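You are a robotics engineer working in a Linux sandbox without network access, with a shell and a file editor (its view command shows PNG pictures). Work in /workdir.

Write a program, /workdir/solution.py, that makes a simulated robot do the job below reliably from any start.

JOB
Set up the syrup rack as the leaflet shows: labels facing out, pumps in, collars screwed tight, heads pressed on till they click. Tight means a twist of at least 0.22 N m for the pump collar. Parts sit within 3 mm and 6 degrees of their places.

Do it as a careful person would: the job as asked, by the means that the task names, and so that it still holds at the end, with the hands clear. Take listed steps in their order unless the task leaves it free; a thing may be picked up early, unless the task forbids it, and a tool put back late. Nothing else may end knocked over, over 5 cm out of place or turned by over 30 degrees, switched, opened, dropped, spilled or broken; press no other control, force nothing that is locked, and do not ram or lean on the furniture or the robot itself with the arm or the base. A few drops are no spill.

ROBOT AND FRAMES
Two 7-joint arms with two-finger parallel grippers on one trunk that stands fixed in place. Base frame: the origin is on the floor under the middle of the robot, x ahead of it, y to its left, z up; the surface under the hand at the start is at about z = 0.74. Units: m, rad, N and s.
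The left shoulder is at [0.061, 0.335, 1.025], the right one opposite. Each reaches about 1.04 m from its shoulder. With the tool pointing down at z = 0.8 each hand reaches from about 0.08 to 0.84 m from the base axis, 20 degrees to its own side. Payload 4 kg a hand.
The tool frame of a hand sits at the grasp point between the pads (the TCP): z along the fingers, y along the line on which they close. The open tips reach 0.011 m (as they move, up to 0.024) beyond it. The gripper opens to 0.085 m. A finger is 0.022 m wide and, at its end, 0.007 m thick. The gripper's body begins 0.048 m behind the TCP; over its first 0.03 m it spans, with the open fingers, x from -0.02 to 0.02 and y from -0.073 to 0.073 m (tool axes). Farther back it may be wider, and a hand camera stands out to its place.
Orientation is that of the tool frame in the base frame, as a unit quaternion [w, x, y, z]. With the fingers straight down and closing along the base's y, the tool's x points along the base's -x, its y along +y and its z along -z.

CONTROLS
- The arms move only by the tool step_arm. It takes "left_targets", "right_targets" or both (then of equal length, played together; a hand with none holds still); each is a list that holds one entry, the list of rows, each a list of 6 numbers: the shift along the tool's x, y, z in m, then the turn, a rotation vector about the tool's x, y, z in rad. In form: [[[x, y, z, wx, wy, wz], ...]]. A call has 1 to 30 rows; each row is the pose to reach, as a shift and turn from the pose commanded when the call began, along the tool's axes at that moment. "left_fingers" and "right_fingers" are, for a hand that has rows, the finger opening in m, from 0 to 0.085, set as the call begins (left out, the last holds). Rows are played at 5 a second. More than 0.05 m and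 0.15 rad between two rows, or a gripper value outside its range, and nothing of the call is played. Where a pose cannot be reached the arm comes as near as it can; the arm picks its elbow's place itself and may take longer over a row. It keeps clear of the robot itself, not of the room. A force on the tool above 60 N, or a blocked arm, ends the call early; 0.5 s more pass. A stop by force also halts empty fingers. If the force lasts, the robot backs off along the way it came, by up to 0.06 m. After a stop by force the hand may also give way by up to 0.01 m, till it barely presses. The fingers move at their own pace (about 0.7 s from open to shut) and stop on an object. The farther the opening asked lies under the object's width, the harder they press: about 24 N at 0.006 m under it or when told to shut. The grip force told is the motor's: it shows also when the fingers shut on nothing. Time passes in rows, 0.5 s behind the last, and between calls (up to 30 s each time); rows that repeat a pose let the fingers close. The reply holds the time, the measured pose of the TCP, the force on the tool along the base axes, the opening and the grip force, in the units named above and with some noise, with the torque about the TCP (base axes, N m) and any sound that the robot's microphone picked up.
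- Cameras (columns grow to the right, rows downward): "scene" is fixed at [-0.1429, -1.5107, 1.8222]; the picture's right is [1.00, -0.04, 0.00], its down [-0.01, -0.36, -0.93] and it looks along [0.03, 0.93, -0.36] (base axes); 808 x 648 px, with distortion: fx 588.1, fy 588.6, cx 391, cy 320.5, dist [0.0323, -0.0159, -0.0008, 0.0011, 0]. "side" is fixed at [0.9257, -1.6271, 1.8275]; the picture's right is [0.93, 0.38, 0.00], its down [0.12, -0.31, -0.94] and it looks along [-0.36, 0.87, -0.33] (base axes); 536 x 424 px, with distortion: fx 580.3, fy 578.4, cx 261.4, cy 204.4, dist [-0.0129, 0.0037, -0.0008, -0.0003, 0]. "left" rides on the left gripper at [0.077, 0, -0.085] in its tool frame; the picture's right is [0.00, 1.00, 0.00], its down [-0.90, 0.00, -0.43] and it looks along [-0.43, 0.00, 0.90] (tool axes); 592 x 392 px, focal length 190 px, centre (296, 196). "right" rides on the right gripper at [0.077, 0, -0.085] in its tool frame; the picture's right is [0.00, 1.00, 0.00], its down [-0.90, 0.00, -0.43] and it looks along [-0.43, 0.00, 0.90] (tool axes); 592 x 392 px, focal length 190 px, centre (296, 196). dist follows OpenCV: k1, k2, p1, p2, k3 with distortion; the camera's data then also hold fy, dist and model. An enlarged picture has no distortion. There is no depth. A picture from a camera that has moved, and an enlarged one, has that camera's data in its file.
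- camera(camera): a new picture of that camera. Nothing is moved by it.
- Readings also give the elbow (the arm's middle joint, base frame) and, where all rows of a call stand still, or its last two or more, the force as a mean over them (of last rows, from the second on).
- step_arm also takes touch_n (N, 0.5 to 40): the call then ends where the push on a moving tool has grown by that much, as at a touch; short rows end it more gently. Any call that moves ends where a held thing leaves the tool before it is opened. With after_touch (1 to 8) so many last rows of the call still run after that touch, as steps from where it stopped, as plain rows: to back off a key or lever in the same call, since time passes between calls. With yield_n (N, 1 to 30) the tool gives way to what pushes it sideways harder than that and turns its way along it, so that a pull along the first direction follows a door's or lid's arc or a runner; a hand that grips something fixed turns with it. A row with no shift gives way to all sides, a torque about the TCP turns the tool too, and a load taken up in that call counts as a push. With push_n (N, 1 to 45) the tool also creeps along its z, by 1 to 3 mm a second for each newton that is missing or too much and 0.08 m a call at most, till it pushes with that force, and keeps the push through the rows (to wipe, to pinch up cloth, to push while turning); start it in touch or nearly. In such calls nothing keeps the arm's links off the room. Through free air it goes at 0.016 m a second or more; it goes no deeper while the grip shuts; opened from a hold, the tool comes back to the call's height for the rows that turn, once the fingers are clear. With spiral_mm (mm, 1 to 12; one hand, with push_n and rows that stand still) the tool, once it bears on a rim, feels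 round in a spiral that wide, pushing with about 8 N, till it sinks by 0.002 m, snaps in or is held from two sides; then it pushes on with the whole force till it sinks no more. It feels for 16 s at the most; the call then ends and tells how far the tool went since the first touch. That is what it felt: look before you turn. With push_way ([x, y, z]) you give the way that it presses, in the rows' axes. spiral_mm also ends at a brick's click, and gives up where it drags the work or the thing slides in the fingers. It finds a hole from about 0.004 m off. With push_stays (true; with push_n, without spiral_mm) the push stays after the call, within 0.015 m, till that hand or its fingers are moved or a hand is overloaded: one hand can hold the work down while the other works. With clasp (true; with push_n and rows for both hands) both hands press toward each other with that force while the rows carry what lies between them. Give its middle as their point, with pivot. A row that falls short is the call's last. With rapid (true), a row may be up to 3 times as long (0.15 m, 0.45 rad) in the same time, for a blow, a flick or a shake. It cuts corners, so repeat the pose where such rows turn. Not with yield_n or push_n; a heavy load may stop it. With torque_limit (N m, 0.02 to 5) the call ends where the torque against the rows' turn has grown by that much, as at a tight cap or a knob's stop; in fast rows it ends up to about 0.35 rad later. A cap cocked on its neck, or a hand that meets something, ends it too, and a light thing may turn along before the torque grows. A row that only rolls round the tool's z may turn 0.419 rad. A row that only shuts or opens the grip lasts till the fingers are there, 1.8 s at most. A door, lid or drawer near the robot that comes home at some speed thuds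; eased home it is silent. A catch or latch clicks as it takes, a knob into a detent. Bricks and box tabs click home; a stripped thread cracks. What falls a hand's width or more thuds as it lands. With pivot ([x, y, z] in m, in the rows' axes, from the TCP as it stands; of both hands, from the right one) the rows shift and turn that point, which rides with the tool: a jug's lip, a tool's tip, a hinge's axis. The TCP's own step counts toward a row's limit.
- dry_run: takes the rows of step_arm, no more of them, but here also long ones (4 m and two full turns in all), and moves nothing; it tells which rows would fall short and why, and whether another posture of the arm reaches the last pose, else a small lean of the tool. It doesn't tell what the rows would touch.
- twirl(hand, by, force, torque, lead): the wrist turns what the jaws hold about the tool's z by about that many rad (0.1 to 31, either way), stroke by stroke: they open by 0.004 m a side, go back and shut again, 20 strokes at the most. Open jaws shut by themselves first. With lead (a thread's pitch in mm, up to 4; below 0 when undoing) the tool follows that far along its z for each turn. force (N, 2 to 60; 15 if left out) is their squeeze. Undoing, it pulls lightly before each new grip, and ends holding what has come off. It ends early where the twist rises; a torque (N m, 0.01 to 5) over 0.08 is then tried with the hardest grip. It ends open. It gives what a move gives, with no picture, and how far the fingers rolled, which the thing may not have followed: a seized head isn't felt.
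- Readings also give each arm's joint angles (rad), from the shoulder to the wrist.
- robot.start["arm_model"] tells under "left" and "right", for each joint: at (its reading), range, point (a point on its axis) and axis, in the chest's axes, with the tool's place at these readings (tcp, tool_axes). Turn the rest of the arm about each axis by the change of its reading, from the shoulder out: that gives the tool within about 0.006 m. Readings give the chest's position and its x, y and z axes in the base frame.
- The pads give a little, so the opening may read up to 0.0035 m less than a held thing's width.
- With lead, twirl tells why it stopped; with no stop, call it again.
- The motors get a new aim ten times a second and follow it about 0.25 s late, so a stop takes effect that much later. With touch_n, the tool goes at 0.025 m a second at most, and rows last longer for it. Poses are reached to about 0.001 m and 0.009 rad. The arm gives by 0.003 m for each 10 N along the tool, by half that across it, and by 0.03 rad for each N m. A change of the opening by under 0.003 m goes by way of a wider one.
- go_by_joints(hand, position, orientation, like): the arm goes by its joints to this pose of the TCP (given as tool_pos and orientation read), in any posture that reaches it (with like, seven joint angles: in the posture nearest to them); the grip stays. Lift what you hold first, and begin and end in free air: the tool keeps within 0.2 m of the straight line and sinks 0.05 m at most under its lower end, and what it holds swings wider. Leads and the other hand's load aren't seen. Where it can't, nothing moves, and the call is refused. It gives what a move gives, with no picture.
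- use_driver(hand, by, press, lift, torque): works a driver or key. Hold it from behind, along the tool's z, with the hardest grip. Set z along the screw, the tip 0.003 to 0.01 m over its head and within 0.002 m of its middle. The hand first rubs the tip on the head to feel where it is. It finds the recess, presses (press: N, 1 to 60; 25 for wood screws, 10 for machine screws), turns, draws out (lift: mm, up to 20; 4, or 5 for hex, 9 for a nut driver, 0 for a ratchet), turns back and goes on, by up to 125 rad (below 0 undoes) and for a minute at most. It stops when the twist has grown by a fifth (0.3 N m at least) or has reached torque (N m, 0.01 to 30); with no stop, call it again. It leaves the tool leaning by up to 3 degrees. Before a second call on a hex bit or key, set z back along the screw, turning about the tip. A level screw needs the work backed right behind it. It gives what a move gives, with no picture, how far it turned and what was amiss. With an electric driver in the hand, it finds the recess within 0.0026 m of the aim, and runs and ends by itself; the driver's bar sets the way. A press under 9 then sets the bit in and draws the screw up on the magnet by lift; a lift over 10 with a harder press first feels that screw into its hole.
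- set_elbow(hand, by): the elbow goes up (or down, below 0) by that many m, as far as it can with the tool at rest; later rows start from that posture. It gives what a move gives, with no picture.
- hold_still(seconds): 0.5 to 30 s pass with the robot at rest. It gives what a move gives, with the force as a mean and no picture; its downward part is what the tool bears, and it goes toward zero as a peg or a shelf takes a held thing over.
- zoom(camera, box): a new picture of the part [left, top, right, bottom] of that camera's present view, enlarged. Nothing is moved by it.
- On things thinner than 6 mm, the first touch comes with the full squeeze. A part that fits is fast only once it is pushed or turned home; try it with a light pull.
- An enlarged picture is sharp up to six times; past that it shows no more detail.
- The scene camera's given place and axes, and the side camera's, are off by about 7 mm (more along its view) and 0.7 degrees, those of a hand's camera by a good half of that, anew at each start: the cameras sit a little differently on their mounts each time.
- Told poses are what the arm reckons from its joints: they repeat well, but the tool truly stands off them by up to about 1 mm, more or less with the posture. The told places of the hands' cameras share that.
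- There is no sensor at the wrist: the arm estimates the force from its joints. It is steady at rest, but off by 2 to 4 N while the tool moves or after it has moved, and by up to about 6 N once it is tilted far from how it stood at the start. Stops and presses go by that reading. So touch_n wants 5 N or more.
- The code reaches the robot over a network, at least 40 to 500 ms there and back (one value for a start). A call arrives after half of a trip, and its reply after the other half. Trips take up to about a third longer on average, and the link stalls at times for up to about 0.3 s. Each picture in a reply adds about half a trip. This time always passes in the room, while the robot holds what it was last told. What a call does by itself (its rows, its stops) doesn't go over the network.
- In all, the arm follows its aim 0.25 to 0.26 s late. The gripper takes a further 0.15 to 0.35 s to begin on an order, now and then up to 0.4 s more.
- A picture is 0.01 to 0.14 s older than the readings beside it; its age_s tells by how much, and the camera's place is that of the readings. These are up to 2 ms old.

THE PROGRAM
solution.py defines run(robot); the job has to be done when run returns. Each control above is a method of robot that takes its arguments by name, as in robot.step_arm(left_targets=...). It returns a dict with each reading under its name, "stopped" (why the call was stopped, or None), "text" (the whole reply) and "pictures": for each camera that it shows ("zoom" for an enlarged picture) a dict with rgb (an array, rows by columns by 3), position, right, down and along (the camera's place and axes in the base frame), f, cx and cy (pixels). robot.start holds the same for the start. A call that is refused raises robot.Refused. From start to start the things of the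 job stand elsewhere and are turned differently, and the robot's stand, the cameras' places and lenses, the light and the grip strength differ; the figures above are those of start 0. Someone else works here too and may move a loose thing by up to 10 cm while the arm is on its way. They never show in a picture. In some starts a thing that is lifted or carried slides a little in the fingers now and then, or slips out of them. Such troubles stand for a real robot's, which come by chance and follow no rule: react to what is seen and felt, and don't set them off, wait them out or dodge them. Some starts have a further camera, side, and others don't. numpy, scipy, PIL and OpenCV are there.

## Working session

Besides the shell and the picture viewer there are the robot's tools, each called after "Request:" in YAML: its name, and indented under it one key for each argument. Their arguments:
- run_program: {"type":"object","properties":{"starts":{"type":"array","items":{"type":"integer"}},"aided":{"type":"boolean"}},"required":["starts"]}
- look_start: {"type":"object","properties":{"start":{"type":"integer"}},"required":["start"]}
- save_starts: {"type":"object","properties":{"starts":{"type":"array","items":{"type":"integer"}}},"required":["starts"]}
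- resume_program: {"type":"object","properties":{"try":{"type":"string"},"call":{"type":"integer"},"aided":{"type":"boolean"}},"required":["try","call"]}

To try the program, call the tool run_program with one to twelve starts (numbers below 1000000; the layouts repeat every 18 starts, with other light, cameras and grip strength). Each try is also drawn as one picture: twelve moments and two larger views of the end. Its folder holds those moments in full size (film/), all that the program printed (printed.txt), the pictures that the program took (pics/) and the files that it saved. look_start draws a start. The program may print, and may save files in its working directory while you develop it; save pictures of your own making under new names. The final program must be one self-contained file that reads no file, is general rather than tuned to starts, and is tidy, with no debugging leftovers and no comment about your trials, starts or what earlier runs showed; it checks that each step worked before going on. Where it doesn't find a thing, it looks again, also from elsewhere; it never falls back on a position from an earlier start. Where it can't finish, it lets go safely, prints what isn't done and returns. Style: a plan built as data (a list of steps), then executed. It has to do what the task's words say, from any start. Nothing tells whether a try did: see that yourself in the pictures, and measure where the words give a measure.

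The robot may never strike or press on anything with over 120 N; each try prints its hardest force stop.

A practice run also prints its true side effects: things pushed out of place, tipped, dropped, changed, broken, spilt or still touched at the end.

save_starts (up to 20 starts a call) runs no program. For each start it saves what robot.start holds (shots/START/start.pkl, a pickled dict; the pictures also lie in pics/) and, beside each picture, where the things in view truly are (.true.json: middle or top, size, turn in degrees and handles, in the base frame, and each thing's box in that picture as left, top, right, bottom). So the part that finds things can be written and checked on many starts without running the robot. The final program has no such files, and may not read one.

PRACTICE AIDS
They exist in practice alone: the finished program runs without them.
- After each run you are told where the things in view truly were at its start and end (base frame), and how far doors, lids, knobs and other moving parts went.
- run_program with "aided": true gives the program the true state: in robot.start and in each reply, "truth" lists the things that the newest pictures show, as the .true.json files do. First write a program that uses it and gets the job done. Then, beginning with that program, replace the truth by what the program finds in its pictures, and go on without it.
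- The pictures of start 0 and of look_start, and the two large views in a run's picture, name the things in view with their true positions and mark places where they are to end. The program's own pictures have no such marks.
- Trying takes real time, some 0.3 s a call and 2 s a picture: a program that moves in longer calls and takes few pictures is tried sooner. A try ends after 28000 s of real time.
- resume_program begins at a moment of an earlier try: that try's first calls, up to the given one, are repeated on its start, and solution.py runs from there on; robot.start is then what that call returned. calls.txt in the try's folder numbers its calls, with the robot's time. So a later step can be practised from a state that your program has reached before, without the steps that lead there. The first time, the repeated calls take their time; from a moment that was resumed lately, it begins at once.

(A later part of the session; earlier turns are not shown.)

```bash
cd /workdir; cat src/55_legs.py; cat x/fumble.py x/spyrun.py x/dbg.py
```

```text
# ---------------------------------------------------------------------------- choosing grasps

HEADINGS = np.radians(np.arange(-180, 180, 10))
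FALLEN_LEANS = {LYING: (50, 42, 58, 66, 34, 78, 90, 110), UPSIDE_DOWN: (135, 125, 145)}


def opening(kind):
    return kind.width + 0.011


def grasp(kind, heading, lean, sway=0.0, overreach=np.inf):
    """Tool poses in a part's frame that hold it between the ends of the pads, clear of what it rests on."""
    corner = PAD * (abs(np.sin(lean)) + abs(np.cos(lean)))
    lowest = kind.grip_floor + corner * np.cos(sway) + (opening(kind) / 2 + 0.007) * abs(np.sin(sway))
    highest = kind.shape.corners[:, 2].max() - 0.002 - corner
    height = np.where(np.cos(lean) < -0.5, highest, np.maximum(kind.grip_height, lowest))
    back = np.clip(corner - overreach, 0, None) * np.sign(lean)
    middle = np.stack(np.broadcast_arrays(-back * np.cos(heading), -back * np.sin(heading), height), -1)
    return pose(middle, leaning(heading, lean, sway)) @ pose(UP * (PAD - finger_tip(kind.width)))


@cache
def grasps(kind, posture=STANDING, cramped=False):
    """The ways to hold a kind of part, a row of headings for each style, and what each costs."""
    if posture != STANDING:
        styles = [(sign * lean, 0, reach) for reach in sorted({kind.overreach, min(kind.overreach, 0.0055)})[::-1]
                  for sign in (1, -1) for lean in FALLEN_LEANS[posture]]
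    elif cramped:
        styles = [(lean, sway, kind.overreach + PAD) for lean in (30, *range(-24, 62, 4))
                  for sway in np.unique(kind.sway * np.array([-1, -0.6, 0, 0.6, 1]))]
    else:
        styles = [(lean, 0, kind.overreach + PAD) for lean in kind.leans]
    lean, sway, reach = np.array(styles).T[..., None]
    holds = grasp(kind, HEADINGS, np.radians(lean), np.radians(sway), reach)
    cost = ((abs(lean) - lean[0]) / 14) ** 2 + (sway / 14) ** 2 + 3.0 * (reach < kind.overreach) + 0 * HEADINGS
    if kind.shape is TAG:
        cost[:, abs(np.sin(HEADINGS)) > 0.01] = np.inf
    if kind.shape is HEAD:
        spout = Thing(Shape(HEAD.solids[2:]), upright(0, 0, 2 * TABLE_Z))
        room = clearance(spout.frame @ holds, gripper_balls(kind.width), [spout], 0.008)
        cost += np.where(room > 0.0015, 1.5 * (1 - room / 0.008) ** 2, np.inf)
    return holds, cost * (0.3 if cramped else 1)


def access(arm, tools, gap, things, rise):
    """Cost of the hand standing at the tool poses and rising from there; infinite where it cannot."""
    cost = np.maximum(strain(arm, tools), strain(arm, shifted(tools, UP * max(rise, HOVER))))
    usable = np.isfinite(cost)
    if usable.any():
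        balls = gripper_balls(gap)
        room = np.min([clearance(shifted(tools[usable], UP * up), balls, things, 0.014) for up in (0, HOVER)], 0)
        cost[usable] += np.where(room > 0.001, 6 * (1 - room / 0.014) ** 2, np.inf)
    return cost


def holding_costs(arm, kind, frames, holds, cost, things):
    """Adds to the holds' cost that of getting at a part at the frames."""
    tools = frames @ holds
    cost = np.broadcast_to(cost, tools.shape[:-2]).copy()
    usable = np.isfinite(cost)
    cost[usable] += access(arm, tools[usable], opening(kind), things, kind.lift)
    return cost


def sweep(costs):
    """First and last index of the widest easy run of headings, for the strokes that turn a collar."""
    easy = costs < costs.min() + 1.8
    runs = [(first, last) for first in np.flatnonzero(easy) for last in range(first, min(first + 14, len(costs)))
            if easy[first:last + 1].all()]
    return max(runs, key=lambda run: run[1] - run[0] - 0.3 * costs[run[0]:run[1] + 1].max(), default=(0, 0))


def seating_costs(arm, kind, seat, holds, things):
    """Cost of putting a part on its seat with each hold; the camera has to look down on the seat."""
    cost = access(arm, seat @ holds, opening(kind), things, kind.depth + ABOVE_SEAT)
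    cost[lean_of(holds) < -0.01] = np.inf
    if kind.shape is COLLAR:
        for row in cost:
            first, last = sweep(row)
            row[:first] = row[last + 1:] = np.inf
            row += 40 / (last - first) if last > first + 2 else np.inf
    return cost


@dataclass
class Leg:
    """One move of a part by one hand: to its seat, or to where it can be taken anew."""
    cost: float
    arm: Arm
    part: Thing
    hold: np.ndarray
    target: np.ndarray
    act: str
    last_hold: np.ndarray = None


def best_leg(legs, things):
    """The cheapest of the legs once the arms' joints are taken into account; None if none can be gone."""
    for arm in {leg.arm for leg in legs}:
        own, ways = [leg for leg in legs if leg.arm is arm], []
        for leg in own:
            take, put = leg.part.frame @ leg.hold, leg.target @ (leg.hold if leg.last_hold is None else leg.last_hold)
            height = max(take[2, 3], put[2, 3]) + max(leg.part.kind.lift, 0.06)
            over_take, over_put = (within_reach(arm, shifted(end, UP * (height - end[2, 3]))) for end in (take, put))
            ways.append([arm.aim, over_take, take, over_take, over_put, put])
        for leg, cost in zip(own, rehearse(arm, ways, things)):
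            leg.cost += cost
    return min((leg for leg in legs if np.isfinite(leg.cost)), key=lambda leg: leg.cost, default=None)


def cheapest(costs, count=16):
    """Indices of a spread of the lowest finite costs."""
    order = np.argsort(costs, axis=None)[:np.isfinite(costs).sum()]
    picks = order[np.unique(np.geomspace(1, min(len(order), 150), count).round().astype(int)) - 1] if len(order) else order
    return list(zip(*np.unravel_index(picks, costs.shape)))


def direct_legs(arms, part, seat, things):
    """Ways to bring a part to its seat in one carry."""
    kind, turns = part.kind, HEADINGS[None] - HEADINGS[:, None]
    holds, base = grasps(kind, part.posture)
    turning = np.where(kind.round | (turns == 0) | (kind.shape is TAG) & (abs(np.sin(turns)) < 0.01), 0.3 * abs(turns), np.inf)
    for arm in arms:
        costs = (holding_costs(arm, kind, part.frame, holds, base, things)[:, :, None]
                 + seating_costs(arm, kind, seat, holds, things)[:, None] + turning)
        for style, take, put in cheapest(costs):
            yield Leg(costs[style, take, put], arm, part, holds[style, take], seat @ upright(0, 0, 0, turns[take, put]), "seat")


def staging_legs(arms, part, seat, spots, things, cramped=False):
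    """Ways to stand a part on one of the spots, turned so that it can go on to its seat."""
    kind, frames = part.kind, pose(spots)[:, None, None]

    def at_every_turn(arm, holds):
        costs = holding_costs(arm, kind, frames, holds, 0.0, things)
        return np.stack([np.roll(costs, -k, -1) for k in range(len(HEADINGS))], 1)

    holds, base = grasps(kind)
    onward = np.min([(at_every_turn(arm, holds) + base + seating_costs(arm, kind, seat, holds, things)).min((2, 3))
                     for arm in arms], 0).clip(0, 40)
    holds, base = grasps(kind, part.posture, cramped)
    for arm in arms:
        taking = holding_costs(arm, kind, part.frame, holds, np.where(holds[..., 2, 2] < -0.3, base, np.inf), things)
        styles = np.argsort(taking.min(1))[:9]
        costs = at_every_turn(arm, holds[styles]) + taking[styles] + onward[:, :, None, None]
        for style, take in cheapest(costs.min((0, 1), initial=np.inf)):
            spot, k = cheapest(costs[:, :, style, take])[0]
            target = upright(*spots[spot], k * 2 * np.pi / len(HEADINGS))
            yield Leg(5 + 4 * cramped + costs[spot, k, style, take], arm, part, holds[styles[style], take], target, "stage")


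def turning_legs(arms, part, seat, spots, things):
    """Ways to lay a fallen part on one of the spots, turned so that it can be righted from there."""
    kind, shape = part.kind, part.shape
    righting, ease = grasps(kind, LYING)
    ease = np.where(righting[..., 2, 2] < -0.3, ease, np.inf)
    if shape is STEM:
        ease = ease + np.min([seating_costs(arm, kind, seat, righting, things) for arm in arms], (0, 2))[:, None]
    places = pose(spots[:6, None], turn(HEADINGS[::3, None] * UP)).reshape(-1, 4, 4)
    holds, base = grasps(kind, part.posture)
    for arm in arms:
        taking = holding_costs(arm, kind, part.frame, holds, 0.2 * base, things)
        for index in cheapest(taking, 5):
            hold = holds[index]
            down = -part.frame[2, :3] if part.posture == LYING else unit(hold[:3, 2] * [1, 1, 0])
            targets = places @ resting(shape, down)
            targets = targets[clearance(shifted(targets, UP * 0.012), part_balls(shape), things) > 0.002]
            level = np.isfinite(ease) & (abs(righting[..., :3, 1] @ down) < 0.4) & (righting[..., :3, 2] @ down > 0)
            onward = np.min([holding_costs(other, kind, targets[:, None], righting[level], ease[level], things)
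                             for other in arms], (0, 2), initial=30)
            costs = holding_costs(arm, kind, targets, hold, taking[index] + onward, things)
            for place in cheapest(costs, 4):
                yield Leg(10 + costs[place], arm, part, hold, targets[place], "stage")


def raising_legs(arms, bottle, things):
    """Ways to raise a lying bottle by its neck, about the edge of its foot; the neck may swivel in the fingers."""
    kind, along = bottle.kind, unit(bottle.frame[:3, 2] * [1, 1, 0])
    foot = bottle.position - (along + UP * np.sin(tilt_of(bottle.frame))) * BOTTLE_HALF
    targets = pose(foot + along * np.arange(0, 0.13, 0.03)[:, None], turn(UP * np.arctan2(along[1], along[0])))
    targets = targets[clearance(shifted(targets, UP * 0.02), part_balls(BOTTLE), things) > 0.002][:1]
    holds, base = grasps(kind, LYING)
    base = np.where(abs(holds[..., :3, 1] @ bottle.frame[2, :3]) < 0.09, 0.2 * base, np.inf)
    leans = np.radians(np.arange(-50, 61, 10))
    for arm, target in product(arms, targets):
        taking = holding_costs(arm, kind, bottle.frame, holds, base, things)
        for index in cheapest(taking, 8):
            lean = lean_of(holds[index])
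            lasts = grasp(kind, 0.0 if lean > 0 else np.pi, leans)
            costs = holding_costs(arm, kind, target, lasts, taking[index] + 2 * (leans - lean) ** 2, things)
            for last in cheapest(costs, 3):
                yield Leg(costs[last], arm, bottle, holds[index], target, "raise_up", lasts[last])


def dragging_legs(arms, part, things):
    """Ways to draw a part out of a tight spot with the shut fingertips on top of it."""
    kind, balls = part.kind, gripper_balls(0.0)
    shifts = np.concatenate([ring(distance, 0, 16) for distance in (0.025, 0.045, 0.07)])
    ways = shifts[:, None] * np.linspace(0, 1, 5)[:, None]
    room = clearance(shifted(part.frame, ways), np.c_[part.shape.filling[:80], np.full(80, 0.001)], things, 0.003)
    ways = ways[(room >= room[:, :1] - 1e-4).all(1)]
    ends = shifted(part.frame, ways[:, -1])
    onward = np.min([holding_costs(arm, kind, ends[:, None, None], *grasps(kind, part.posture), things)
                     for arm in arms], (0, 2, 3), initial=20)
    onward += 8 - 100 * clearance(pose(part.grip + ways[:, -1]), np.array([[0, 0, 0.08, 0.001]]), things, 0.08)
    angles = np.meshgrid(HEADINGS, np.arange(0.1, 1.1, 0.12), [-0.6, -0.35, -0.18, 0.18, 0.35, 0.6])
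    tools = pose(np.zeros(3), leaning(*(grid.ravel() for grid in angles)))
    tips = apply(tools, balls[:, :3]) - UP * balls[:, 3:]
    tools = shifted(tools, part.crest - tips[np.arange(len(tips)), tips[..., 2].argmin(1)])
    for arm in arms:
        near = tools[np.argsort(access(arm, tools, 0.0, things, 0))[:30]]
        costs = access(arm, shifted(near[:, None, None], ways[:, ::2]), 0.0, things, 0).max(2) + onward
        for tool, way in cheapest(costs):
            yield Leg(15 + costs[tool, way], arm, part, inverse(part.frame) @ near[tool], ends[way], "drag")


def next_leg(arms, part, seat, scene, direct):
    """The best next move of a part, from ever more roundabout ways; None if there is none."""
    things, fallen = scene.obstacles(part), part.posture != STANDING
    spots = cache(lambda: scene.bare_spots(part))
    ways = [(direct and (not fallen or part.shape in (STEM, TAG)), lambda: direct_legs(arms, part, seat, things)),
            (fallen and part.shape is BOTTLE, lambda: raising_legs(arms, part, things)),
            (part.shape not in ((STEM, BOTTLE) if fallen else (STEM,)),
             lambda: staging_legs(arms, part, seat, spots(), things)),
            (not fallen and part.shape is not STEM, lambda: staging_legs(arms, part, seat, spots(), things, True)),
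            (fallen and part.shape is not BOTTLE, lambda: turning_legs(arms, part, seat, spots(), things)),
            (fallen or part.shape in (COLLAR, HEAD), lambda: dragging_legs(arms, part, things))]
    best = None
    for legs in (legs for suits, legs in ways if suits):
        best = min(filter(None, [best, best_leg(list(legs()), things)]), key=lambda leg: leg.cost, default=None)
        if best and best.cost < (9 if best.act == "seat" else 30):
            break
    return best
P_DROP={'bottle':.5,'stem':.4,'collar':.4,'head':.5,'tag':.5}
_move=Handler.move; _carry0=Fitter.carry_out
def carry_f(f,step):
    f.rng=np.random.default_rng(int(abs(f.rig.arms[0].mount[0])*1e8)+PLAN.index(step)); f.fumble=f.rng.uniform()<P_DROP[step.part]
    return _carry0(f,step)
def move_f(f,arm,goal,gap=None):
    if f.load and f.load.arm is arm and getattr(f,'fumble',0):
        stops=f.way_to(arm,goal,gap)
        if stops:
            f.fumble=False; kind=f.load.part.kind
            rows=arm.path([arm.aim,*stops],.8); k=int(f.rng.uniform(0,1)*max(len(rows)-1,1))
            if k: arm.play(rows[:k])
            if kind.shape in(BOTTLE,COLLAR,HEAD) and f.rng.uniform()<.6:
                arm.go(within_reach(arm,turned_about(shifted(arm.aim,UP*.02),arm.aim[:3,3],arm.aim[:3,1]*.55))); arm.set_fingers(kind.width+.012)
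            else: arm.play(rows[k:k+3],kind.width+.012)
            f.rig.robot.note('DROP',nm(f.load.part),at(arm.tool)); arm.set_fingers(0.); f.check_load()
    return _move(f,arm,goal,gap)
Fitter.carry_out=carry_f; Handler.move=move_f
_p=print
def print(*a,**k):
    if k or 'ot done' in str(a): _p(*a,**k)
_run=run
def run(robot):
    spy=Spy(robot); N=spy.note; st=load_state(RESUME) if RESUME else None
    if st: spy.n=st['calls']; spy.start=dict(spy.start,pictures=st['pictures'])
    def hook(cls,name,fn):
        old=getattr(cls,name); setattr(cls,name,lambda *a,**k:fn(old,*a,**k))
    def bearings(old,f):
        spy.rig=f.rig
        if st:
            f.scene=st['scene']
            for a,(m,aim,_) in zip(f.rig.arms,st['arms']): a.mount,a.aim=m,aim
            for a,g in zip(f.rig.arms,st.get('gains',[])): a.gains=g
        else: old(f)
        N('SCENE',*[nm(t)+at(t.frame)+(str(t.label_votes) if t.label_votes is not None else '') for t in f.scene.screens()])
    def carry(old,f,step):
        i=PLAN.index(step)
        if st and i<int(RESUME[-6:-4]) and not hasattr(f,'_going'): return True
        f._going=True
        dump_state(f,'s%02d.pkl'%i,spy.n); N('STEP',i,step,'call',spy.n)
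        if i>=STOP: raise KeyboardInterrupt
        return old(f,step)
    def take(old,f,leg,*a): N('LEG',leg_text(leg)); return old(f,leg,*a)
    def setback(old,s,*a): N('SETBACK',*a); return old(s,*a)
    def logged(old,*a,**k):
        del fits[:]; r=old(*a,**k); N(old.__name__,r,*fits[-3:]); return r
    fits=[]; _fit=fit
    def fit2(shape,guess,*a,**k):
        r=_fit(shape,guess,*a,**k); fits.append('%s %.2f %s'%(nm(Thing(shape,guess)),r[1],d6(r[0],guess).round(1).tolist())); return r
    globals()['fit']=fit2
    hook(Handler,'get_bearings',bearings); hook(Fitter,'carry_out',carry); hook(Handler,'approach',take); hook(Setback,'__init__',setback)
    for c,n in((Handler,'remeasure'),(Handler,'measure_load'),(Scene,'find_fixture'),(Scene,'read_label')): hook(c,n,logged)
    def added(old,sc,p): N('ADD',nm(p)+at(p.frame)) if sc.upset else 0; return old(sc,p)
    def examine(old,f,k,fl,p): N('EXAMINE',k.name,fl,p.round(3)); return old(f,k,fl,p)
    hook(Scene,'add',added); hook(Handler,'examine',examine)
    try: _run(spy)
    except KeyboardInterrupt: pass
import pickle,time
np.set_printoptions(precision=4,suppress=True,linewidth=160)
class Spy:
    """logs every call and saves every picture"""
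    def __init__(s,robot): s.r=robot; s.start=robot.start; s.Refused=robot.Refused; s.n=0; s.rig=None; s.truth=robot.start.get('truth'); s.f=open('log.txt','w'); s.t0=time.time()
    def note(s,*a): print('   ',*a,file=s.f,flush=True)
    def __getattr__(s,name):
        def call(**k):
            r=getattr(s.r,name)(**k); s.n+=1
            if r.get('truth'): s.truth=r['truth']
            if name in('camera','zoom'):
                p=list(r['pictures'].values())[0]; a=[a for a in s.rig.arms if a.name==k['camera']] if s.rig else None
                if a: pickle.dump((p,a[0].mount,a[0].gap,r.get('truth'),a[0].gains),open('p%03d.pkl'%s.n,'wb'))
                print(s.n,name,k['camera'],round(p['f']/189.6,1),file=s.f,flush=True)
            elif 'clock' in r:
                hs=[h for h in('left','right') if h+'_targets' in k or k.get('hand')==h] or ['left','right']
                o={a:(len(b[0]) if 'targets' in a else np.round(b,4).tolist() if not isinstance(b,(str,bool)) else b) for a,b in k.items()}
                ex=[l for l in r['text'].split('\n') if not l.startswith(('left_','right_','chest','clock')) and 'joints allow' not in l]
                print(s.n,'t=%.1f/%d/%d'%(r['clock'],time.time()-s.t0,time.process_time()),name[:4],' '.join(f'{a.replace("left_","L").replace("right_","R").replace("targets","")}={b}' for a,b in o.items()),'|',*[f"{r[h+'_tool_pos']} F{r[h+'_ft_force']} T{r[h+'_torque']} g{r[h+'_finger_gap']}/{r[h+'_grasp_force']} q{np.round(r[h+'_joint angles'],1).tolist()}".replace(', ',',') for h in hs],*[e.replace('the force on the tool changed by as much as was asked; the commanded pose now lies on the row\'s line, as far along as the tool got','TOUCH') for e in ex],file=s.f,flush=True)
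            return r
        return call
def T(x,y,z,az,t): return pose([x,y,z],leaning(np.radians(az),np.radians(t)))
def d6(a,b): return np.r_[(a-b)[:3,3]*1e3,np.degrees(turn_of(a[:3,:3]@b[:3,:3].T))].round(2)
```

```bash
cd /workdir; cat src/40_find.py; cat src/50_plan.py
```

```text
# ---------------------------------------------------------------------------- finding things

CELL, TABLE_GREY = 0.002, 140
TABLE_GRID = np.stack(np.meshgrid(np.arange(0.16, 1.1, CELL), np.arange(-0.75, 0.8, CELL), [TABLE_Z],
                                  indexing="ij"), -1)[:, :, 0].astype(np.float32)
HUES = {"caramel": (20, 10), "banana": (52, 20), "cherry": (355, 14), "mint": (138, 30)}
LABEL = np.stack(np.meshgrid([-0.0245], np.linspace(-0.016, 0.016, 33), np.linspace(0.048, 0.077, 30)), -1)[:, 0]


def tone(rgb):
    """Hue in degrees, saturation and brightness of colours."""
    rgb = np.asarray(rgb, np.float32)
    return np.moveaxis(cv2.cvtColor(rgb.reshape(-1, 1, 3), cv2.COLOR_RGB2HSV).reshape(rgb.shape), -1, 0)


def has_hue(hue, wanted):
    return abs(wrap(hue - wanted[0], 360)) < wanted[1]


def grey_gains(view):
    """The gains that give the table the same neutral grey in every camera."""
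    points = TABLE_GRID[150:330:4, 250:550:4].reshape(-1, 3).astype(float)
    colours = sample(view.rgb, view.project(points[in_sight(view, points)])) + 1
    greys = colours.mean(1, keepdims=True)
    return TABLE_GREY / (np.median(colours / greys, 0) * np.median(greys))


def silhouette(view, things, swell=0.0):
    mask = np.zeros(view.rgb.shape[:2], np.uint8)
    for thing in things:
        for solid in thing.shape.solids:
            corners = view.project(apply(thing.frame, solid.corners)).clip(-9000, 9000)
            cv2.fillConvexPoly(mask, cv2.convexHull(corners.round().astype(np.int32)), 1)
    return cv2.dilate(mask, None, iterations=round(swell * view.scale)) > 0


def hand_silhouette(view):
    mask, balls = np.zeros(view.rgb.shape[:2], np.uint8), balls_in_view(view.gap)
    directions = unit(np.concatenate([ring(1, height, 8) for height in (-2.4, -0.4, 0.4, 2.4)]))
    for ball in balls:
        corners = view.project(apply(view.tool, ball[:3] + directions * (ball[3] + 0.0035)))
        cv2.fillConvexPoly(mask, cv2.convexHull(corners.round().astype(np.int32)), 1)
    return mask > 0


def likely_places(view, shape, least, screens, yaws=(0.0,)):
    """Upright poses at which a shape's level loops lie best on the picture's edges, the best first."""
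    picture = np.log(view.rgb + 25)
    usable = np.pad(~(hand_silhouette(view) | silhouette(view, screens))[1:-1, 1:-1], 1).astype(np.float32)
    scores, total = np.zeros((len(yaws),) + TABLE_GRID.shape[:2], np.float32), 0
    half = int(shape.radius / CELL) + 2
    for height in {round(loop[0, 2], 2) for loop in shape.loops} - {0}:
        loops = [loop for loop in shape.loops if round(loop[0, 2], 2) == height]
        pixels = view.project(TABLE_GRID + np.float32(UP * loops[0][0, 2]))
        gx, gy = np.gradient(sample(picture, pixels, cv2.INTER_CUBIC), axis=(0, 1))
        weight = sample(usable, pixels) / ((gx * gx + gy * gy).sum(-1) + 0.006)
        edges = [weight * (gx * gx - gy * gy).sum(-1), weight * (2 * gx * gy).sum(-1)]
        points, ways = trace(loops, CELL / 2)
        rarity = np.mean((ways @ ways.T) ** 2, 1) ** -0.5
        total += rarity.sum()
        for score, yaw in zip(scores, yaws):
            cells = tuple((half + points @ turn(UP * yaw).T / CELL).round().astype(int).T[:2])
            angle = 2 * (np.arctan2(ways[:, 0], -ways[:, 1]) + yaw)
            for edge, part in zip(edges, (np.cos(angle), np.sin(angle))):
                kernel = np.zeros((2 * half + 1,) * 2, np.float32)
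                np.add.at(kernel, cells, part * rarity)
                score += cv2.filter2D(edge, -1, kernel, borderType=cv2.BORDER_CONSTANT)
    best = scores.max(0) / total
    tops = np.argwhere((best == cv2.dilate(best, np.ones((15, 15)))) & (best > least))
    tops = tops[np.argsort(-best[tuple(tops.T)])[:12]]
    return [upright(*TABLE_GRID[i, j, :2], TABLE_Z, yaws[scores[:, i, j].argmax()]) for i, j in tops]


def colours_of(view, shape, frame, screens=()):
    """Hue, saturation and brightness of pixels that show a thing."""
    points = apply(frame, shape.filling)
    points = points[in_sight(view, points, screens)]
    return tone(sample(view.rgb, view.project(points)) if len(points) else np.zeros((1, 3)))


def measure_standing(view, kind, position, screens=()):
    """The best fit of an upright part near that position, at any turn."""
    spread = np.array([0.002, 0.002, 0, 0, 0, 0 if kind.round else 0.12])
    yaws = [0.0] if kind.round else np.arange(0, kind.period - 0.01, np.radians(15))
    frame, _ = max((fit(kind.shape, upright(*position, yaw), [view], spread, screens=screens, reach=0.006)
                    for yaw in yaws), key=lambda found: found[1])
    return fit(kind.shape, frame, [view], spread * 0.5, screens=screens)


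def flavour_of(hue, saturation):
    """The flavour whose colour most of the pixels have, or None."""
    shares = {name: np.mean(has_hue(hue, wanted) & (saturation > 0.33)) for name, wanted in HUES.items()}
    best = max(shares, key=shares.get)
    return best if shares[best] > 0.22 else None


def recognise(view, kind, frame, screens):
    """The part at that pose, if the colours there fit its kind."""
    hue, saturation, brightness = colours_of(view, kind.shape, frame, screens)
    flavour = flavour_of(hue, saturation)
    fits = {"flavour": flavour is not None,
            "brass": flavour == "banana",
            "black": np.median(saturation) < 0.3 and np.percentile(brightness, 15) < 100,
            "white": np.percentile(saturation, 65) < 0.3 and np.percentile(brightness, 80) > 70}[kind.colour]
    return Thing(kind.shape, frame, kind, flavour if kind.colour == "flavour" else None) if fits else None


def label_slant(frame, eye):
    """How steeply an eye looks onto a bottle's front."""
    return np.arcsin(-unit(apply(inverse(frame), eye) - LABEL.mean((0, 1)))[..., 0])


def shows_label(view, frame, screens):
    """Whether the front of a bottle at that pose bears the label; None where the view cannot tell."""
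    points = apply(frame, LABEL.reshape(-1, 3))
    if label_slant(frame, view.eye) < np.radians(12) or not in_sight(view, points[::7], screens).all():
        return None
    _, saturation, brightness = tone(sample(view.rgb, view.project(points).reshape(*LABEL.shape[:2], 2)))
    logs = np.log(brightness + 10)
    lettering = np.std(cv2.GaussianBlur(logs, (0, 0), 1) - cv2.GaussianBlur(logs, (0, 0), 5))
    if np.median(saturation) > 0.45 or lettering < 0.02:
        return False
    return True if np.median(saturation) < 0.32 and np.median(brightness) > 75 and lettering > 0.038 else None


def looks_bare(view, spot, radius):
    points = spot + np.concatenate([ring(radius * share, 0, 24) for share in (0.15, 0.45, 0.75, 1.0)])
    if not in_sight(view, points).all():
        return False
    _, saturation, brightness = tone(sample(view.rgb, view.project(points)))
    return saturation.max() < 0.25 and brightness.min() > 0.62 * brightness.max()


# ---------------------------------------------------------------------------- planning

REACH, TOO_NEAR, HOVER, ABOVE_SEAT = 0.718, 0.29, 0.055, 0.014


def clearance(tools, balls, things, enough=0.03):
    """For each tool pose, the least room (up to enough) between the balls and the things or the table."""
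    tools = np.asarray(tools)
    centres = apply(tools.reshape(-1, 4, 4), balls[:, :3])
    radii = np.broadcast_to(balls[:, 3], centres.shape[:2])
    room = np.minimum(centres[..., 2] - TABLE_Z - radii, enough)
    room[(room > 0.0008) & (radii < 0.0071)] = enough       # the fingertips may come close to the table
    flat, radii, least = centres.reshape(-1, 3), radii.ravel(), room.reshape(-1)
    low = np.flatnonzero(flat[:, 2] - radii < TABLE_Z + 0.24)
    for thing in things:
        corners = apply(thing.frame, thing.shape.corners)
        near = low if corners[:, 2].max() < TABLE_Z + 0.21 else np.arange(len(flat))
        for axis in range(3):
            value, swell = flat[near, axis], radii[near] + enough
            near = near[(value > corners[:, axis].min() - swell) & (value < corners[:, axis].max() + swell)]
        if len(near):
            local = apply(inverse(thing.frame), flat[near])
            gaps = np.min([solid.distance(local) for solid in thing.shape.solids], 0) - radii[near]
            least[near] = np.minimum(least[near], gaps)
    return room.min(1).reshape(tools.shape[:-2])


def part_balls(shape, frame=np.eye(4)):
    """A part as balls that fill its solids."""
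    balls = []
    for solid in shape.solids:
        radius = max(solid.half.min(), 0.005)
        spans = [np.linspace(-1, 1, int(np.ceil(1.5 * (half - radius) / radius)) + 1) * (half - radius)
                 if half > 1.1 * radius else [0.0] for half in solid.half]
        grid = np.stack(np.meshgrid(*spans), -1).reshape(-1, 3)
        if solid.turned:
            grid[:, :2] *= np.minimum(1, max(solid.half[0] - radius, 0) / (length(grid[:, :2]) + 1e-9))[:, None]
        balls.append(np.c_[apply(frame, grid + solid.middle), np.full(len(grid), radius * (1 if solid.turned else 1.3))])
    return np.concatenate(balls)


def strain(arm, tools):
    """How awkward tool poses are for the arm with its elbow up; infinite where it cannot reach."""
    wrist = arm.wrist(tools)
    span = length(wrist)
    bend = np.arccos(np.clip((span ** 2 + FOREARM ** 2 - UPPER_ARM ** 2) / (2 * span * FOREARM), -1, 1))
    slope = (np.arcsin(wrist[..., 2] / span) - bend)[..., None]
    out = unit(wrist * [1, 1, 0])
    forearm, under = out * np.cos(slope) + UP * np.sin(slope), out * np.sin(slope) - UP * np.cos(slope)
    fingers, camera = tools[..., :3, 2], tools[..., :3, 0]
    ahead, down = (fingers * forearm).sum(-1), (fingers * under).sum(-1)
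    heading = unit((camera * (1 - fingers[..., 2:]) + fingers * camera[..., 2:]) * [1, 1, 0])
    twist = np.arccos(np.clip((heading * out).sum(-1), -1, 1))
    cost = (np.clip(span - 0.69, 0, None) / 0.03) ** 2 + 3 * np.clip(0.2 - down, 0, None) + 0.3 * twist ** 2
    possible = (span < REACH) & (span > TOO_NEAR) & (ahead > np.cos(1.88)) & (twist < 2.85)
    return np.where(possible & (wrist[..., 0] > 0.15) & (fingers[..., 2] < -0.3), cost, np.inf)


def posture_cost(joints):
    return 0.5 * joints[..., 2] ** 2 + 0.15 * joints[..., 4] ** 2 + np.clip(0.2 - joints[..., 5], 0, 0.5)


def within_reach(arm, tool):
    """The pose drawn in toward the shoulder as far as it must be."""
    wrist = arm.wrist(tool)
    level = np.sqrt(max(REACH ** 2 - wrist[2] ** 2, 0.01))
    return shifted(tool, -unit(wrist * [1, 1, 0]) * max(length(wrist[:2]) - level, 0))


def route(arm, start, goal, balls_at_start, balls, things):
    """Stops of the lowest way from start to goal that keeps clear of the things; None if there is none."""
    ends = np.array([clearance(start, np.r_[balls_at_start, balls], things), clearance(goal, balls, things)])
    low = min(start[2, 3], goal[2, 3])
    for height in np.r_[low, np.arange(low + 0.03, TABLE_Z + 0.42, 0.03)] if ends[1] > -0.002 else []:
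        lifted = [within_reach(arm, shifted(end, UP * (height - end[2, 3]))) for end in (start, goal)
                  if height > end[2, 3] + 0.005]
        way = arm.path([start, *lifted, goal], 0.4)
        away = np.stack([length(way[:, :3, 3] - end[:3, 3]) for end in (start, goal)], 1)
        needed = np.minimum((ends - 0.003 + 0.15 * np.clip(away - 0.06, 0, None)).min(1), 0.018)
        rising = np.any([length(way[:, :2, 3] - end[:2, 3]) < 0.002 for end in (start, goal)], 0)
        needed[rising] = np.minimum(needed[rising], min(0.005, ends.min() - 0.001))
        if (clearance(way, balls, things) >= needed).all() and (
                clearance(way[:12], balls_at_start, things) >= needed[:12]).all():
            return [*lifted, goal]
    return None


def rehearse(arm, ways, things, joints=None):
    """Cost of each way (a list of stops) as the arm would go it; infinite where it would stick or brush a thing."""
    paths = [arm.path(way) for way in ways]
    count = max(map(len, paths))
    padded = np.stack([np.concatenate([path, np.repeat(path[-1:], count - len(path), 0)]) for path in paths])
    track, kept = arm.follow(arm.joints if joints is None else joints, padded)
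    places = arm.chain(track[:, ::2].reshape(-1, 7))[1]
    links = pose(np.stack([places[:, 3], (places[:, 3] + places[:, 4]) / 2, places[:, 4]], 1))
    room = clearance(links, np.array([[0, 0, 0, 0.052]]), things).reshape(len(ways), -1).min(1)
    swing = abs(np.diff(track, axis=1, prepend=track[:, :1])).max(2)
    cost = 0.02 * np.array([len(path) for path in paths]) + np.clip(swing - 0.22, 0, None).sum(1)
    return np.where(kept & (room > 0.01), cost + posture_cost(track[:, -1]), np.inf)


def vantages(arm, point, things):
    """Free tool poses from which the arm's camera sees a point from aside, and what each costs."""
    bearing = np.arctan2(*(point - arm.shoulder)[1::-1])
    side, away, heading, lean = (grid.ravel() for grid in np.meshgrid(
        np.radians(np.arange(0, 360, 20)), [0.12, 0.17, 0.23], bearing + np.radians([-50, -25, 0, 25, 50]),
        np.radians([5, 25, 45, 60])))
    axes = leaning(heading, lean)
    eyes = np.c_[point[0] + away * np.cos(side), point[1] + away * np.sin(side), np.full(len(side), TABLE_Z + 0.31)]
    tools = pose(eyes - axes @ CAMERA[:3, 3], axes)
    x, y, z = apply(inverse(tools @ CAMERA), point).T
    cost = strain(arm, tools) + 3 * length(tools[:, :3, 3] - arm.aim[:3, 3]) + length(axes[:, :, 0] - arm.aim[:3, 0])
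    usable = (abs(x) < 1.1 * z) & (y > -0.7 * z) & (y < 0.05 * z) & np.isfinite(cost)
    usable[usable] = clearance(tools[usable], gripper_balls(OPEN), things) > 0.018
    return tools[usable], cost[usable]
```

```bash
cd /workdir; cat ev.py lg.sh tt.py sh2.py; python3 ev.py bottle 420 runs/019_*
```

```text
import sys,re
kind=sys.argv[1]; W=int(sys.argv[2])
SH={'is not where it was seen':'gone','slipped out of the fingers':'SLIP','slipped straight down':'DOWN','does not sit in its place':'unseated','does not go in':'noin','was not gripped':'nogrip','is blocked':'blocked','something is under':'under','no free way':'noway','is askew':'askew'}
for d in sys.argv[3:]:
    bad=open(d+'/printed.txt').read(); steps=[]; n=0
    for l in open(d+'/log.txt'):
        if l[0]!=' ': n=l.split()[0]; continue
        w=l.split()
        if w[0]=='STEP': steps.append([w[1],' '.join(w[2:7]),n,[]])
        elif not steps: continue
        e=None
        if w[0]=='LEG':
            m=re.search(r'([A-Z_]{4,})\(',l); e=w[2]+(m.group(1)[:4].lower() if m else 'seat')+(w[6] if not m and int(w[6])>49 or m else '')
        if w[0]=='SETBACK': e=next((v for k,v in SH.items() if k in l),l.strip()[8:50]); e=(w[2]+'-' if w[1]=='the' and w[2] not in steps[-1][1] else '')+e+('@'+n if e in('SLIP','DOWN') else '')
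        if w[0]=='EXAMINE': e='x'
        if w[0]=='ADD': m=re.search(r'(\S+)\((\S+) (\S+) (\S+) y\S+ t(\d+)',l); e='+%s(t%s)'%(m[1] if m[1].split('.')[-1] not in steps[-1][1] or '.' in m[1] and m[1][:3] not in steps[-1][1] else '',m[5])
        if e:
            E=steps[-1][3]
            if E and E[-1][0]==e: E[-1][1]+=1
            else: E.append([e,1])
    for i,name,n,E in steps:
        t=' '.join(e+(f'*{k}' if k>1 else '') for e,k in E)
        if name.startswith(tuple(kind.split(','))) and len(E)>1: print(d.split('start')[1],'s'+i,'BAD' if name in bad else 'ok',t[:W])
#!/bin/bash
# lg.sh run from to : log between two patterns, short
sed -n "/$2/,/$3/p" runs/$1/log.txt | sed -E 's/ T\[[^]]*\]//g; s/ q\[[^]]*\]//g; s/t=([0-9]+)\.[0-9]\/[0-9]+\/[0-9]+ step/t\1/; s/stopped in row ([0-9]+) \([a-z]+ hand\):/@\1/; s/, /,/g; s/-0\.0([],])/0\1/g; s/0\.0([],])/0\1/g' | grep -v " zoom \| camera " | cut -c1-${4:-200}
import sys,pickle,numpy as np,show,os
from lib import *
np.set_printoptions(precision=1,suppress=True,linewidth=160)
run,pat=sys.argv[1:3]
for n in range(int(sys.argv[3]),int(sys.argv[4])+1):
    f=f'runs/{run}/p{n:03d}.pkl'
    if not os.path.exists(f): continue
    v=show.load(f)
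    for t in v.truth or []:
        if pat in t['name']:
            p=np.array(t['centre'])
            print(n,p*1000,'yaw',t['yaw'],'tilt',t['tilt'],'rel',(p-v.tool[:3,3])*1000,'tool',apply(inverse(v.tool),p)*1000)
import sys,pickle,cv2,show
ims=[]
for a in sys.argv[3:]:
    if ':' in a: d,a=a.split(':'); r,s=d.split('_')
    im=pickle.load(open(f'runs/{int(r):03d}_start{s}/p{int(a):03d}.pkl','rb'))[0]['rgb'].copy(); cv2.putText(im,s+':'+a,(3,20),0,0.7,(255,255,0),2); ims.append(im)
show.grid(ims,int(sys.argv[1]),sc=float(sys.argv[2]))
36 s1 ok lstag30 lseat
36 s3 ok lseat SLIP@138 x +(t90) ldrag-72 lrais-42 +(t0) lseat
37 s0 ok lseat SLIP@40 +(t0) lseat
37 s1 ok lseat SLIP@75 +che.bottle(t0) x +(t90) ldrag119 lrais58 +(t0) lseat
38 s1 BAD lseat SLIP@88 x +(t89) lrais-34 gone x +(t90) ldrag88 lrais90 gone x +(t90) x*3 +collar(t0) lrais-50 gone x +(t90) ldrag127 ldrag134 gone x +(t90) ldrag119 ldrag123 rdrag-102 askew ldrag119 ldrag121
38 s2 ok lstag30 lseat
38 s3 ok rseat gone x +ban.bottle(t90) rseat
39 s1 BAD lseat SLIP@69 x*18
39 s2 ok lstag30 rseat
39 s3 BAD rseat SLIP@235 x*7 +(t87) x*6 lrais-58 gone x*8 +(t89) x*7 lrais-58 gone x*32
40 s1 BAD lseat SLIP@65 x*15
41 s0 BAD lseat DOWN@51 rseat gone
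41 s1 ok lseat SLIP@121 x*8 +(t75) x +collar(t0) lrais-50 SLIP@182 x*4 +(t85) lrais-58 SLIP@227 x*4 +(t77) lrais-58 +(t0) rseat
42 s1 ok lseat SLIP@65 x +(t90) x*2 +min.bottle(t90) lrais-34 x*4 +(t90) lrais-50 +(t0) lseat
42 s3 BAD ldrag131 ldrag123 gone x*4
43 s0 ok lseat SLIP@69 x +(t90) +head(t0) lrais110 +ban.bottle(t0) x +(t90) ldrag-77 head-gone x*28 ldrag-77 lrais-66 gone x +(t90) x*18 +min.bottle(t0) x*9 lrais-66 x +(t112) x*29 lrais-90 blocked x*36 +(t67) x*3 lrais66 gone x +(t113) x*31 lrais-90 blocked x +(t66) x*29 ldrag92 gone x +(t113) x*30 lrais-90 blocked x*35 +(t112) x*3 lrais-90 blocked
43 s1 ok x +car.bottle(t68) x*29 lseat SLIP@1570 x*14 +(t90) x*21 lrais-90 x +(t90) x*27 lrais-78 x +(t90) x*31 lrais-50 +(t0) x*28 lseat
43 s2 ok lseat SLIP@2261 x +(t74) x*29 lrais-50 +(t0) x*2 +head(t0) x*26 lseat
43 s3 ok lstag30 rseat
44 s0 ok rseat SLIP@59 x +(t90) lrais50 gone x*4 +(t90) lrais50 gone x +(t90) rrais58 +(t0) lseat
44 s2 BAD lseat SLIP@249 x*54
44 s3 ok rseat SLIP@474 x*5 +head(t0) x*7 +che.bottle(t100) x +(t105) rrais78 gone x*4 +(t104) rrais78 gone x*4 +(t103) rrais78 gone x*3 +(t103) rrais78 gone x*4 +(t77) rrais-42 +(t0) rseat
45 s1 BAD lseat SLIP@80 x +(t90) x*14 ldrag106 gone x*2 +(t90) x +che.bottle(t90) x +collar(t0) ldrag107 gone x*18
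45 s2 ok lrais110 +(t0) x*9 lseat SLIP@418 x*5 +head(t90) x +(t90) x*8 rdrag-58 lrais-78 head-gone x*35 +head(t0) lrais-90 +(t0) x*8 lseat noin lseat
46 s1 BAD lseat SLIP@83 x*20
46 s2 BAD rseat SLIP@216 x*3 +(t90) x*7 rrais110 +(t0) x*12 rseat noin rseat gone x*2 +(t90) x*4 +ban.bottle(t0) x*13 rrais78 +(t0) x*24 lseat noin under x*7 +(t82) x*13 lrais-42 blocked x*26 +(t90) x +collar(t0) rdrag-71 rrais-90 gone x*6 +(t90) x*6 rdrag-73 rrais-90 gone x*6 +(t90) x*6 rdrag-79
46 s3 BAD lseat gone x*5 +che.bottle(t90) x*8 rseat SLIP@1126 x*16 +(t90) rdrag-61 gone x*28 +(t90) rdrag-68 gone x*15 +(t90) rdrag-60 gone x*14 +(t89) rdrag-68 gone x*15 +(t90) rdrag-61 gone x*16 +(t90) rdrag-68 gone x*33
47 s1 ok lseat SLIP@73 x +(t90) lrais110 gone x +(t90) lrais-66 +(t0) lseat
47 s3 ok lseat SLIP@153 x +(t90) lrais-90 x +(t90) lrais-66 +(t0) lseat
```

```bash
cd /workdir; for r in 38 39 44 46 47; do echo == $r; grep -B4 "is not where it was seen" runs/019_start$r/log.txt | grep -E "remeasure| zoom " | paste - - | grep bottle | cut -c1-230 | head -5; done; cat x/state.py | head -40
```

```text
== 38
101 zoom left 3.3	    remeasure False bottle 0.59 [-2.4, 0.9, 0.0, 0.0, -0.0, -0.4] bottle 0.58 [0.5, 0.5, 0.0, 0.0, -0.0, 0.5] bottle 0.58 [0.1, 0.0, 0.0, 0.0, -0.0, 0.1]
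118 zoom left 3.2	    remeasure False bottle 0.26 [-3.9, -3.4, 0.0, 0.0, -0.0, 2.0] bottle 0.27 [3.5, 3.2, 0.0, -0.0, -0.0, -1.7] bottle 0.27 [-4.5, -3.8, -0.0, 0.0, 0.0, 2.7]
147 zoom left 3.4	    remeasure False bottle 0.35 [-1.1, -5.8, -0.0, 0.0, -0.0, -3.1] bottle 0.39 [-4.7, 1.2, -0.0, 0.0, -0.0, -2.0] bottle 0.37 [4.3, -1.5, -0.0, 0.0, 0.0, 1.7]
166 zoom left 4.1	    remeasure False bottle 0.20 [-0.4, -6.2, 0.0, 0.0, 0.0, 2.8] bottle 0.21 [-1.4, -1.0, -0.0, -0.0, -0.0, 1.2] bottle 0.21 [-8.0, -6.2, -0.0, -0.0, 0.0, 4.0]
248 zoom right 3.3	    remeasure True bottle 0.97 [1.3, -1.0, 0.0, 0.0, -0.0, 0.5]
== 39
316 zoom left 3.3	    remeasure False bottle 0.38 [0.4, -0.4, 0.0, -0.0, -0.0, -0.4] bottle 0.37 [-0.1, -0.4, 0.0, -0.0, -0.0, -0.2] bottle 0.37 [-0.0, -0.1, 0.0, -0.0, -0.0, -0.1]
408 zoom left 3.3	    remeasure False bottle 0.36 [0.8, 0.3, 0.0, -0.0, -0.0, 0.1] bottle 0.38 [0.0, -0.1, 0.0, -0.0, -0.0, -0.1] bottle 0.38 [0.0, 0.1, 0.0, -0.0, -0.0, 0.0]
== 44
98 zoom left 2.8	    remeasure False bottle 0.58 [1.2, 0.6, 0.0, -0.0, 0.0, -0.2] bottle 0.58 [-0.0, 0.1, 0.0, -0.0, 0.0, 0.0] bottle 0.58 [-0.0, 0.0, 0.0, -0.0, 0.0, 0.0]
169 zoom left 2.8	    remeasure False bottle 0.55 [1.4, 0.4, 0.0, 0.0, 0.0, -0.4] bottle 0.56 [0.0, 0.0, 0.0, 0.0, 0.0, -0.0] bottle 0.56 [0.0, -0.0, 0.0, 0.0, 0.0, -0.0]
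552 zoom right 3.0	    remeasure False bottle 0.36 [0.4, 2.7, -0.0, 0.0, 0.0, -1.0] bottle 0.43 [-2.0, 1.5, 0.0, -0.0, 0.0, -0.9] bottle 0.43 [3.4, 0.1, 0.0, 0.0, 0.0, -0.8]
586 zoom right 3.1	    remeasure False bottle 0.44 [-7.2, 2.8, 0.0, 0.0, 0.0, 0.5] bottle 0.46 [-1.1, -1.0, 0.0, 0.0, 0.0, 1.0] bottle 0.46 [-0.1, -0.2, 0.0, 0.0, 0.0, 0.2]
626 zoom right 3.1	    remeasure False bottle 0.44 [-2.1, -0.6, 0.0, -0.0, 0.0, 0.8] bottle 0.45 [-0.1, -0.1, 0.0, -0.0, 0.0, 0.1] bottle 0.44 [0.0, -0.1, 0.0, -0.0, 0.0, 0.1]
== 46
412 zoom right 3.3	    remeasure False bottle 0.14 [-2.8, 3.6, -0.0, 0.0, 0.0, 4.4] bottle 0.15 [-0.0, -3.6, 0.0, -0.0, 0.0, 0.2] bottle 0.17 [0.0, -2.6, 0.0, 0.0, 0.0, 0.0]
890 zoom right 3.3	    remeasure False bottle 0.13 [3.0, -0.8, -0.0, 0.0, 0.0, -2.4] bottle 0.22 [0.2, 6.4, 0.0, -0.0, 0.0, 0.5] bottle 0.27 [-0.0, 1.0, 0.0, -0.0, 0.0, 0.4]
970 zoom right 3.2	    remeasure False bottle 0.31 [5.5, -2.6, 0.0, -0.0, 0.0, -0.4] bottle 0.28 [0.1, -5.0, 0.0, 0.0, 0.0, -1.3] bottle 0.29 [-0.2, 0.0, -0.0, 0.0, 0.0, -0.9]
1050 zoom left 3.6	    remeasure True bottle 0.92 [-0.6, 0.6, 0.0, -0.0, 0.0, 1.0] bottle 0.92 [-0.0, 0.0, 0.0, -0.0, 0.0, 0.0]
    remeasure False bottle 0.45 [-4.7, 0.1, 0.0, -0.0, -0.0, -0.4] bottle 0.45 [-1.9, 0.7, 0.0, -0.0, -0.0, 0.1] bottle 0.45 [0.9, -0.1, -0.0, 0.0, 0.0, 0.2]	1342 zoom right 3.7
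== 47
85 zoom left 3.2	    remeasure False bottle 0.42 [2.3, -3.4, 0.0, -0.0, 0.0, 2.2] bottle 0.43 [0.2, -0.5, -0.0, 0.0, 0.0, 0.3] bottle 0.42 [-0.0, 0.1, -0.0, 0.0, 0.0, -0.1]
import pickle,io,copy
def _table():
    t={k:v for k,v in globals().items() if isinstance(v,(Shape,type))}; t.update({'K_'+k:v for k,v in KINDS.items()}); return t
def dump_state(f,path,calls=0):
    names={id(v):k for k,v in _table().items()}
    class P(pickle.Pickler):
        def persistent_id(s,o): return names.get(id(o))
    sc=copy.copy(f.scene); sc.overviews=[]
    for v in f.scene.overviews:
        v=copy.copy(v); v.__dict__.pop('slopes',None); v.__dict__.pop('ground',None); v.rgb=v.rgb.round().astype(np.uint8); sc.overviews.append(v)
    P(open(path,'wb')).dump(dict(scene=sc,arms=[(a.mount,a.aim,a.joints) for a in f.rig.arms],calls=calls,gains=[a.gains for a in f.rig.arms],pictures={k:f.rig.robot.start['pictures'][k] for k in('left','right')}))
def load_state(path):
    t=_table()
    class U(pickle.Unpickler):
        def persistent_load(s,k): return t[k]
    d=U(open(path,'rb')).load()
    for v in d['scene'].overviews: v.rgb=v.rgb.astype(np.float32)
    fresh=Scene(); fresh.__dict__.update(d['scene'].__dict__); d['scene']=fresh
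    return d
def nm(t): return (t.flavour[:3]+'.' if t.flavour else '')+next((k.lower() for k,v in _table().items() if v is t.shape),'?')
def at(f): return '(%.4f %.4f %.4f y%.0f t%.1f)'%(*f[:3,3],np.degrees(yaw_of(f)),np.degrees(tilt_of(f)))
def leg_text(l):
    if not l: return 'None'
    h=lambda t:np.degrees(np.arctan2(t[1,0],t[0,0]))
    return '%s %s cost %.1f lean %.0f take %.0f put %.0f %s'%(nm(l.part),l.arm.name[0],l.cost,np.degrees(lean_of(l.hold)),h(l.part.frame@l.hold),h(l.target@l.hold),'' if l.act=='seat' else 'sway %.0f '%np.degrees(np.arcsin((l.part.frame@l.hold)[2,1]))+l.act.upper()+at(l.part.frame)+at(l.target))
```

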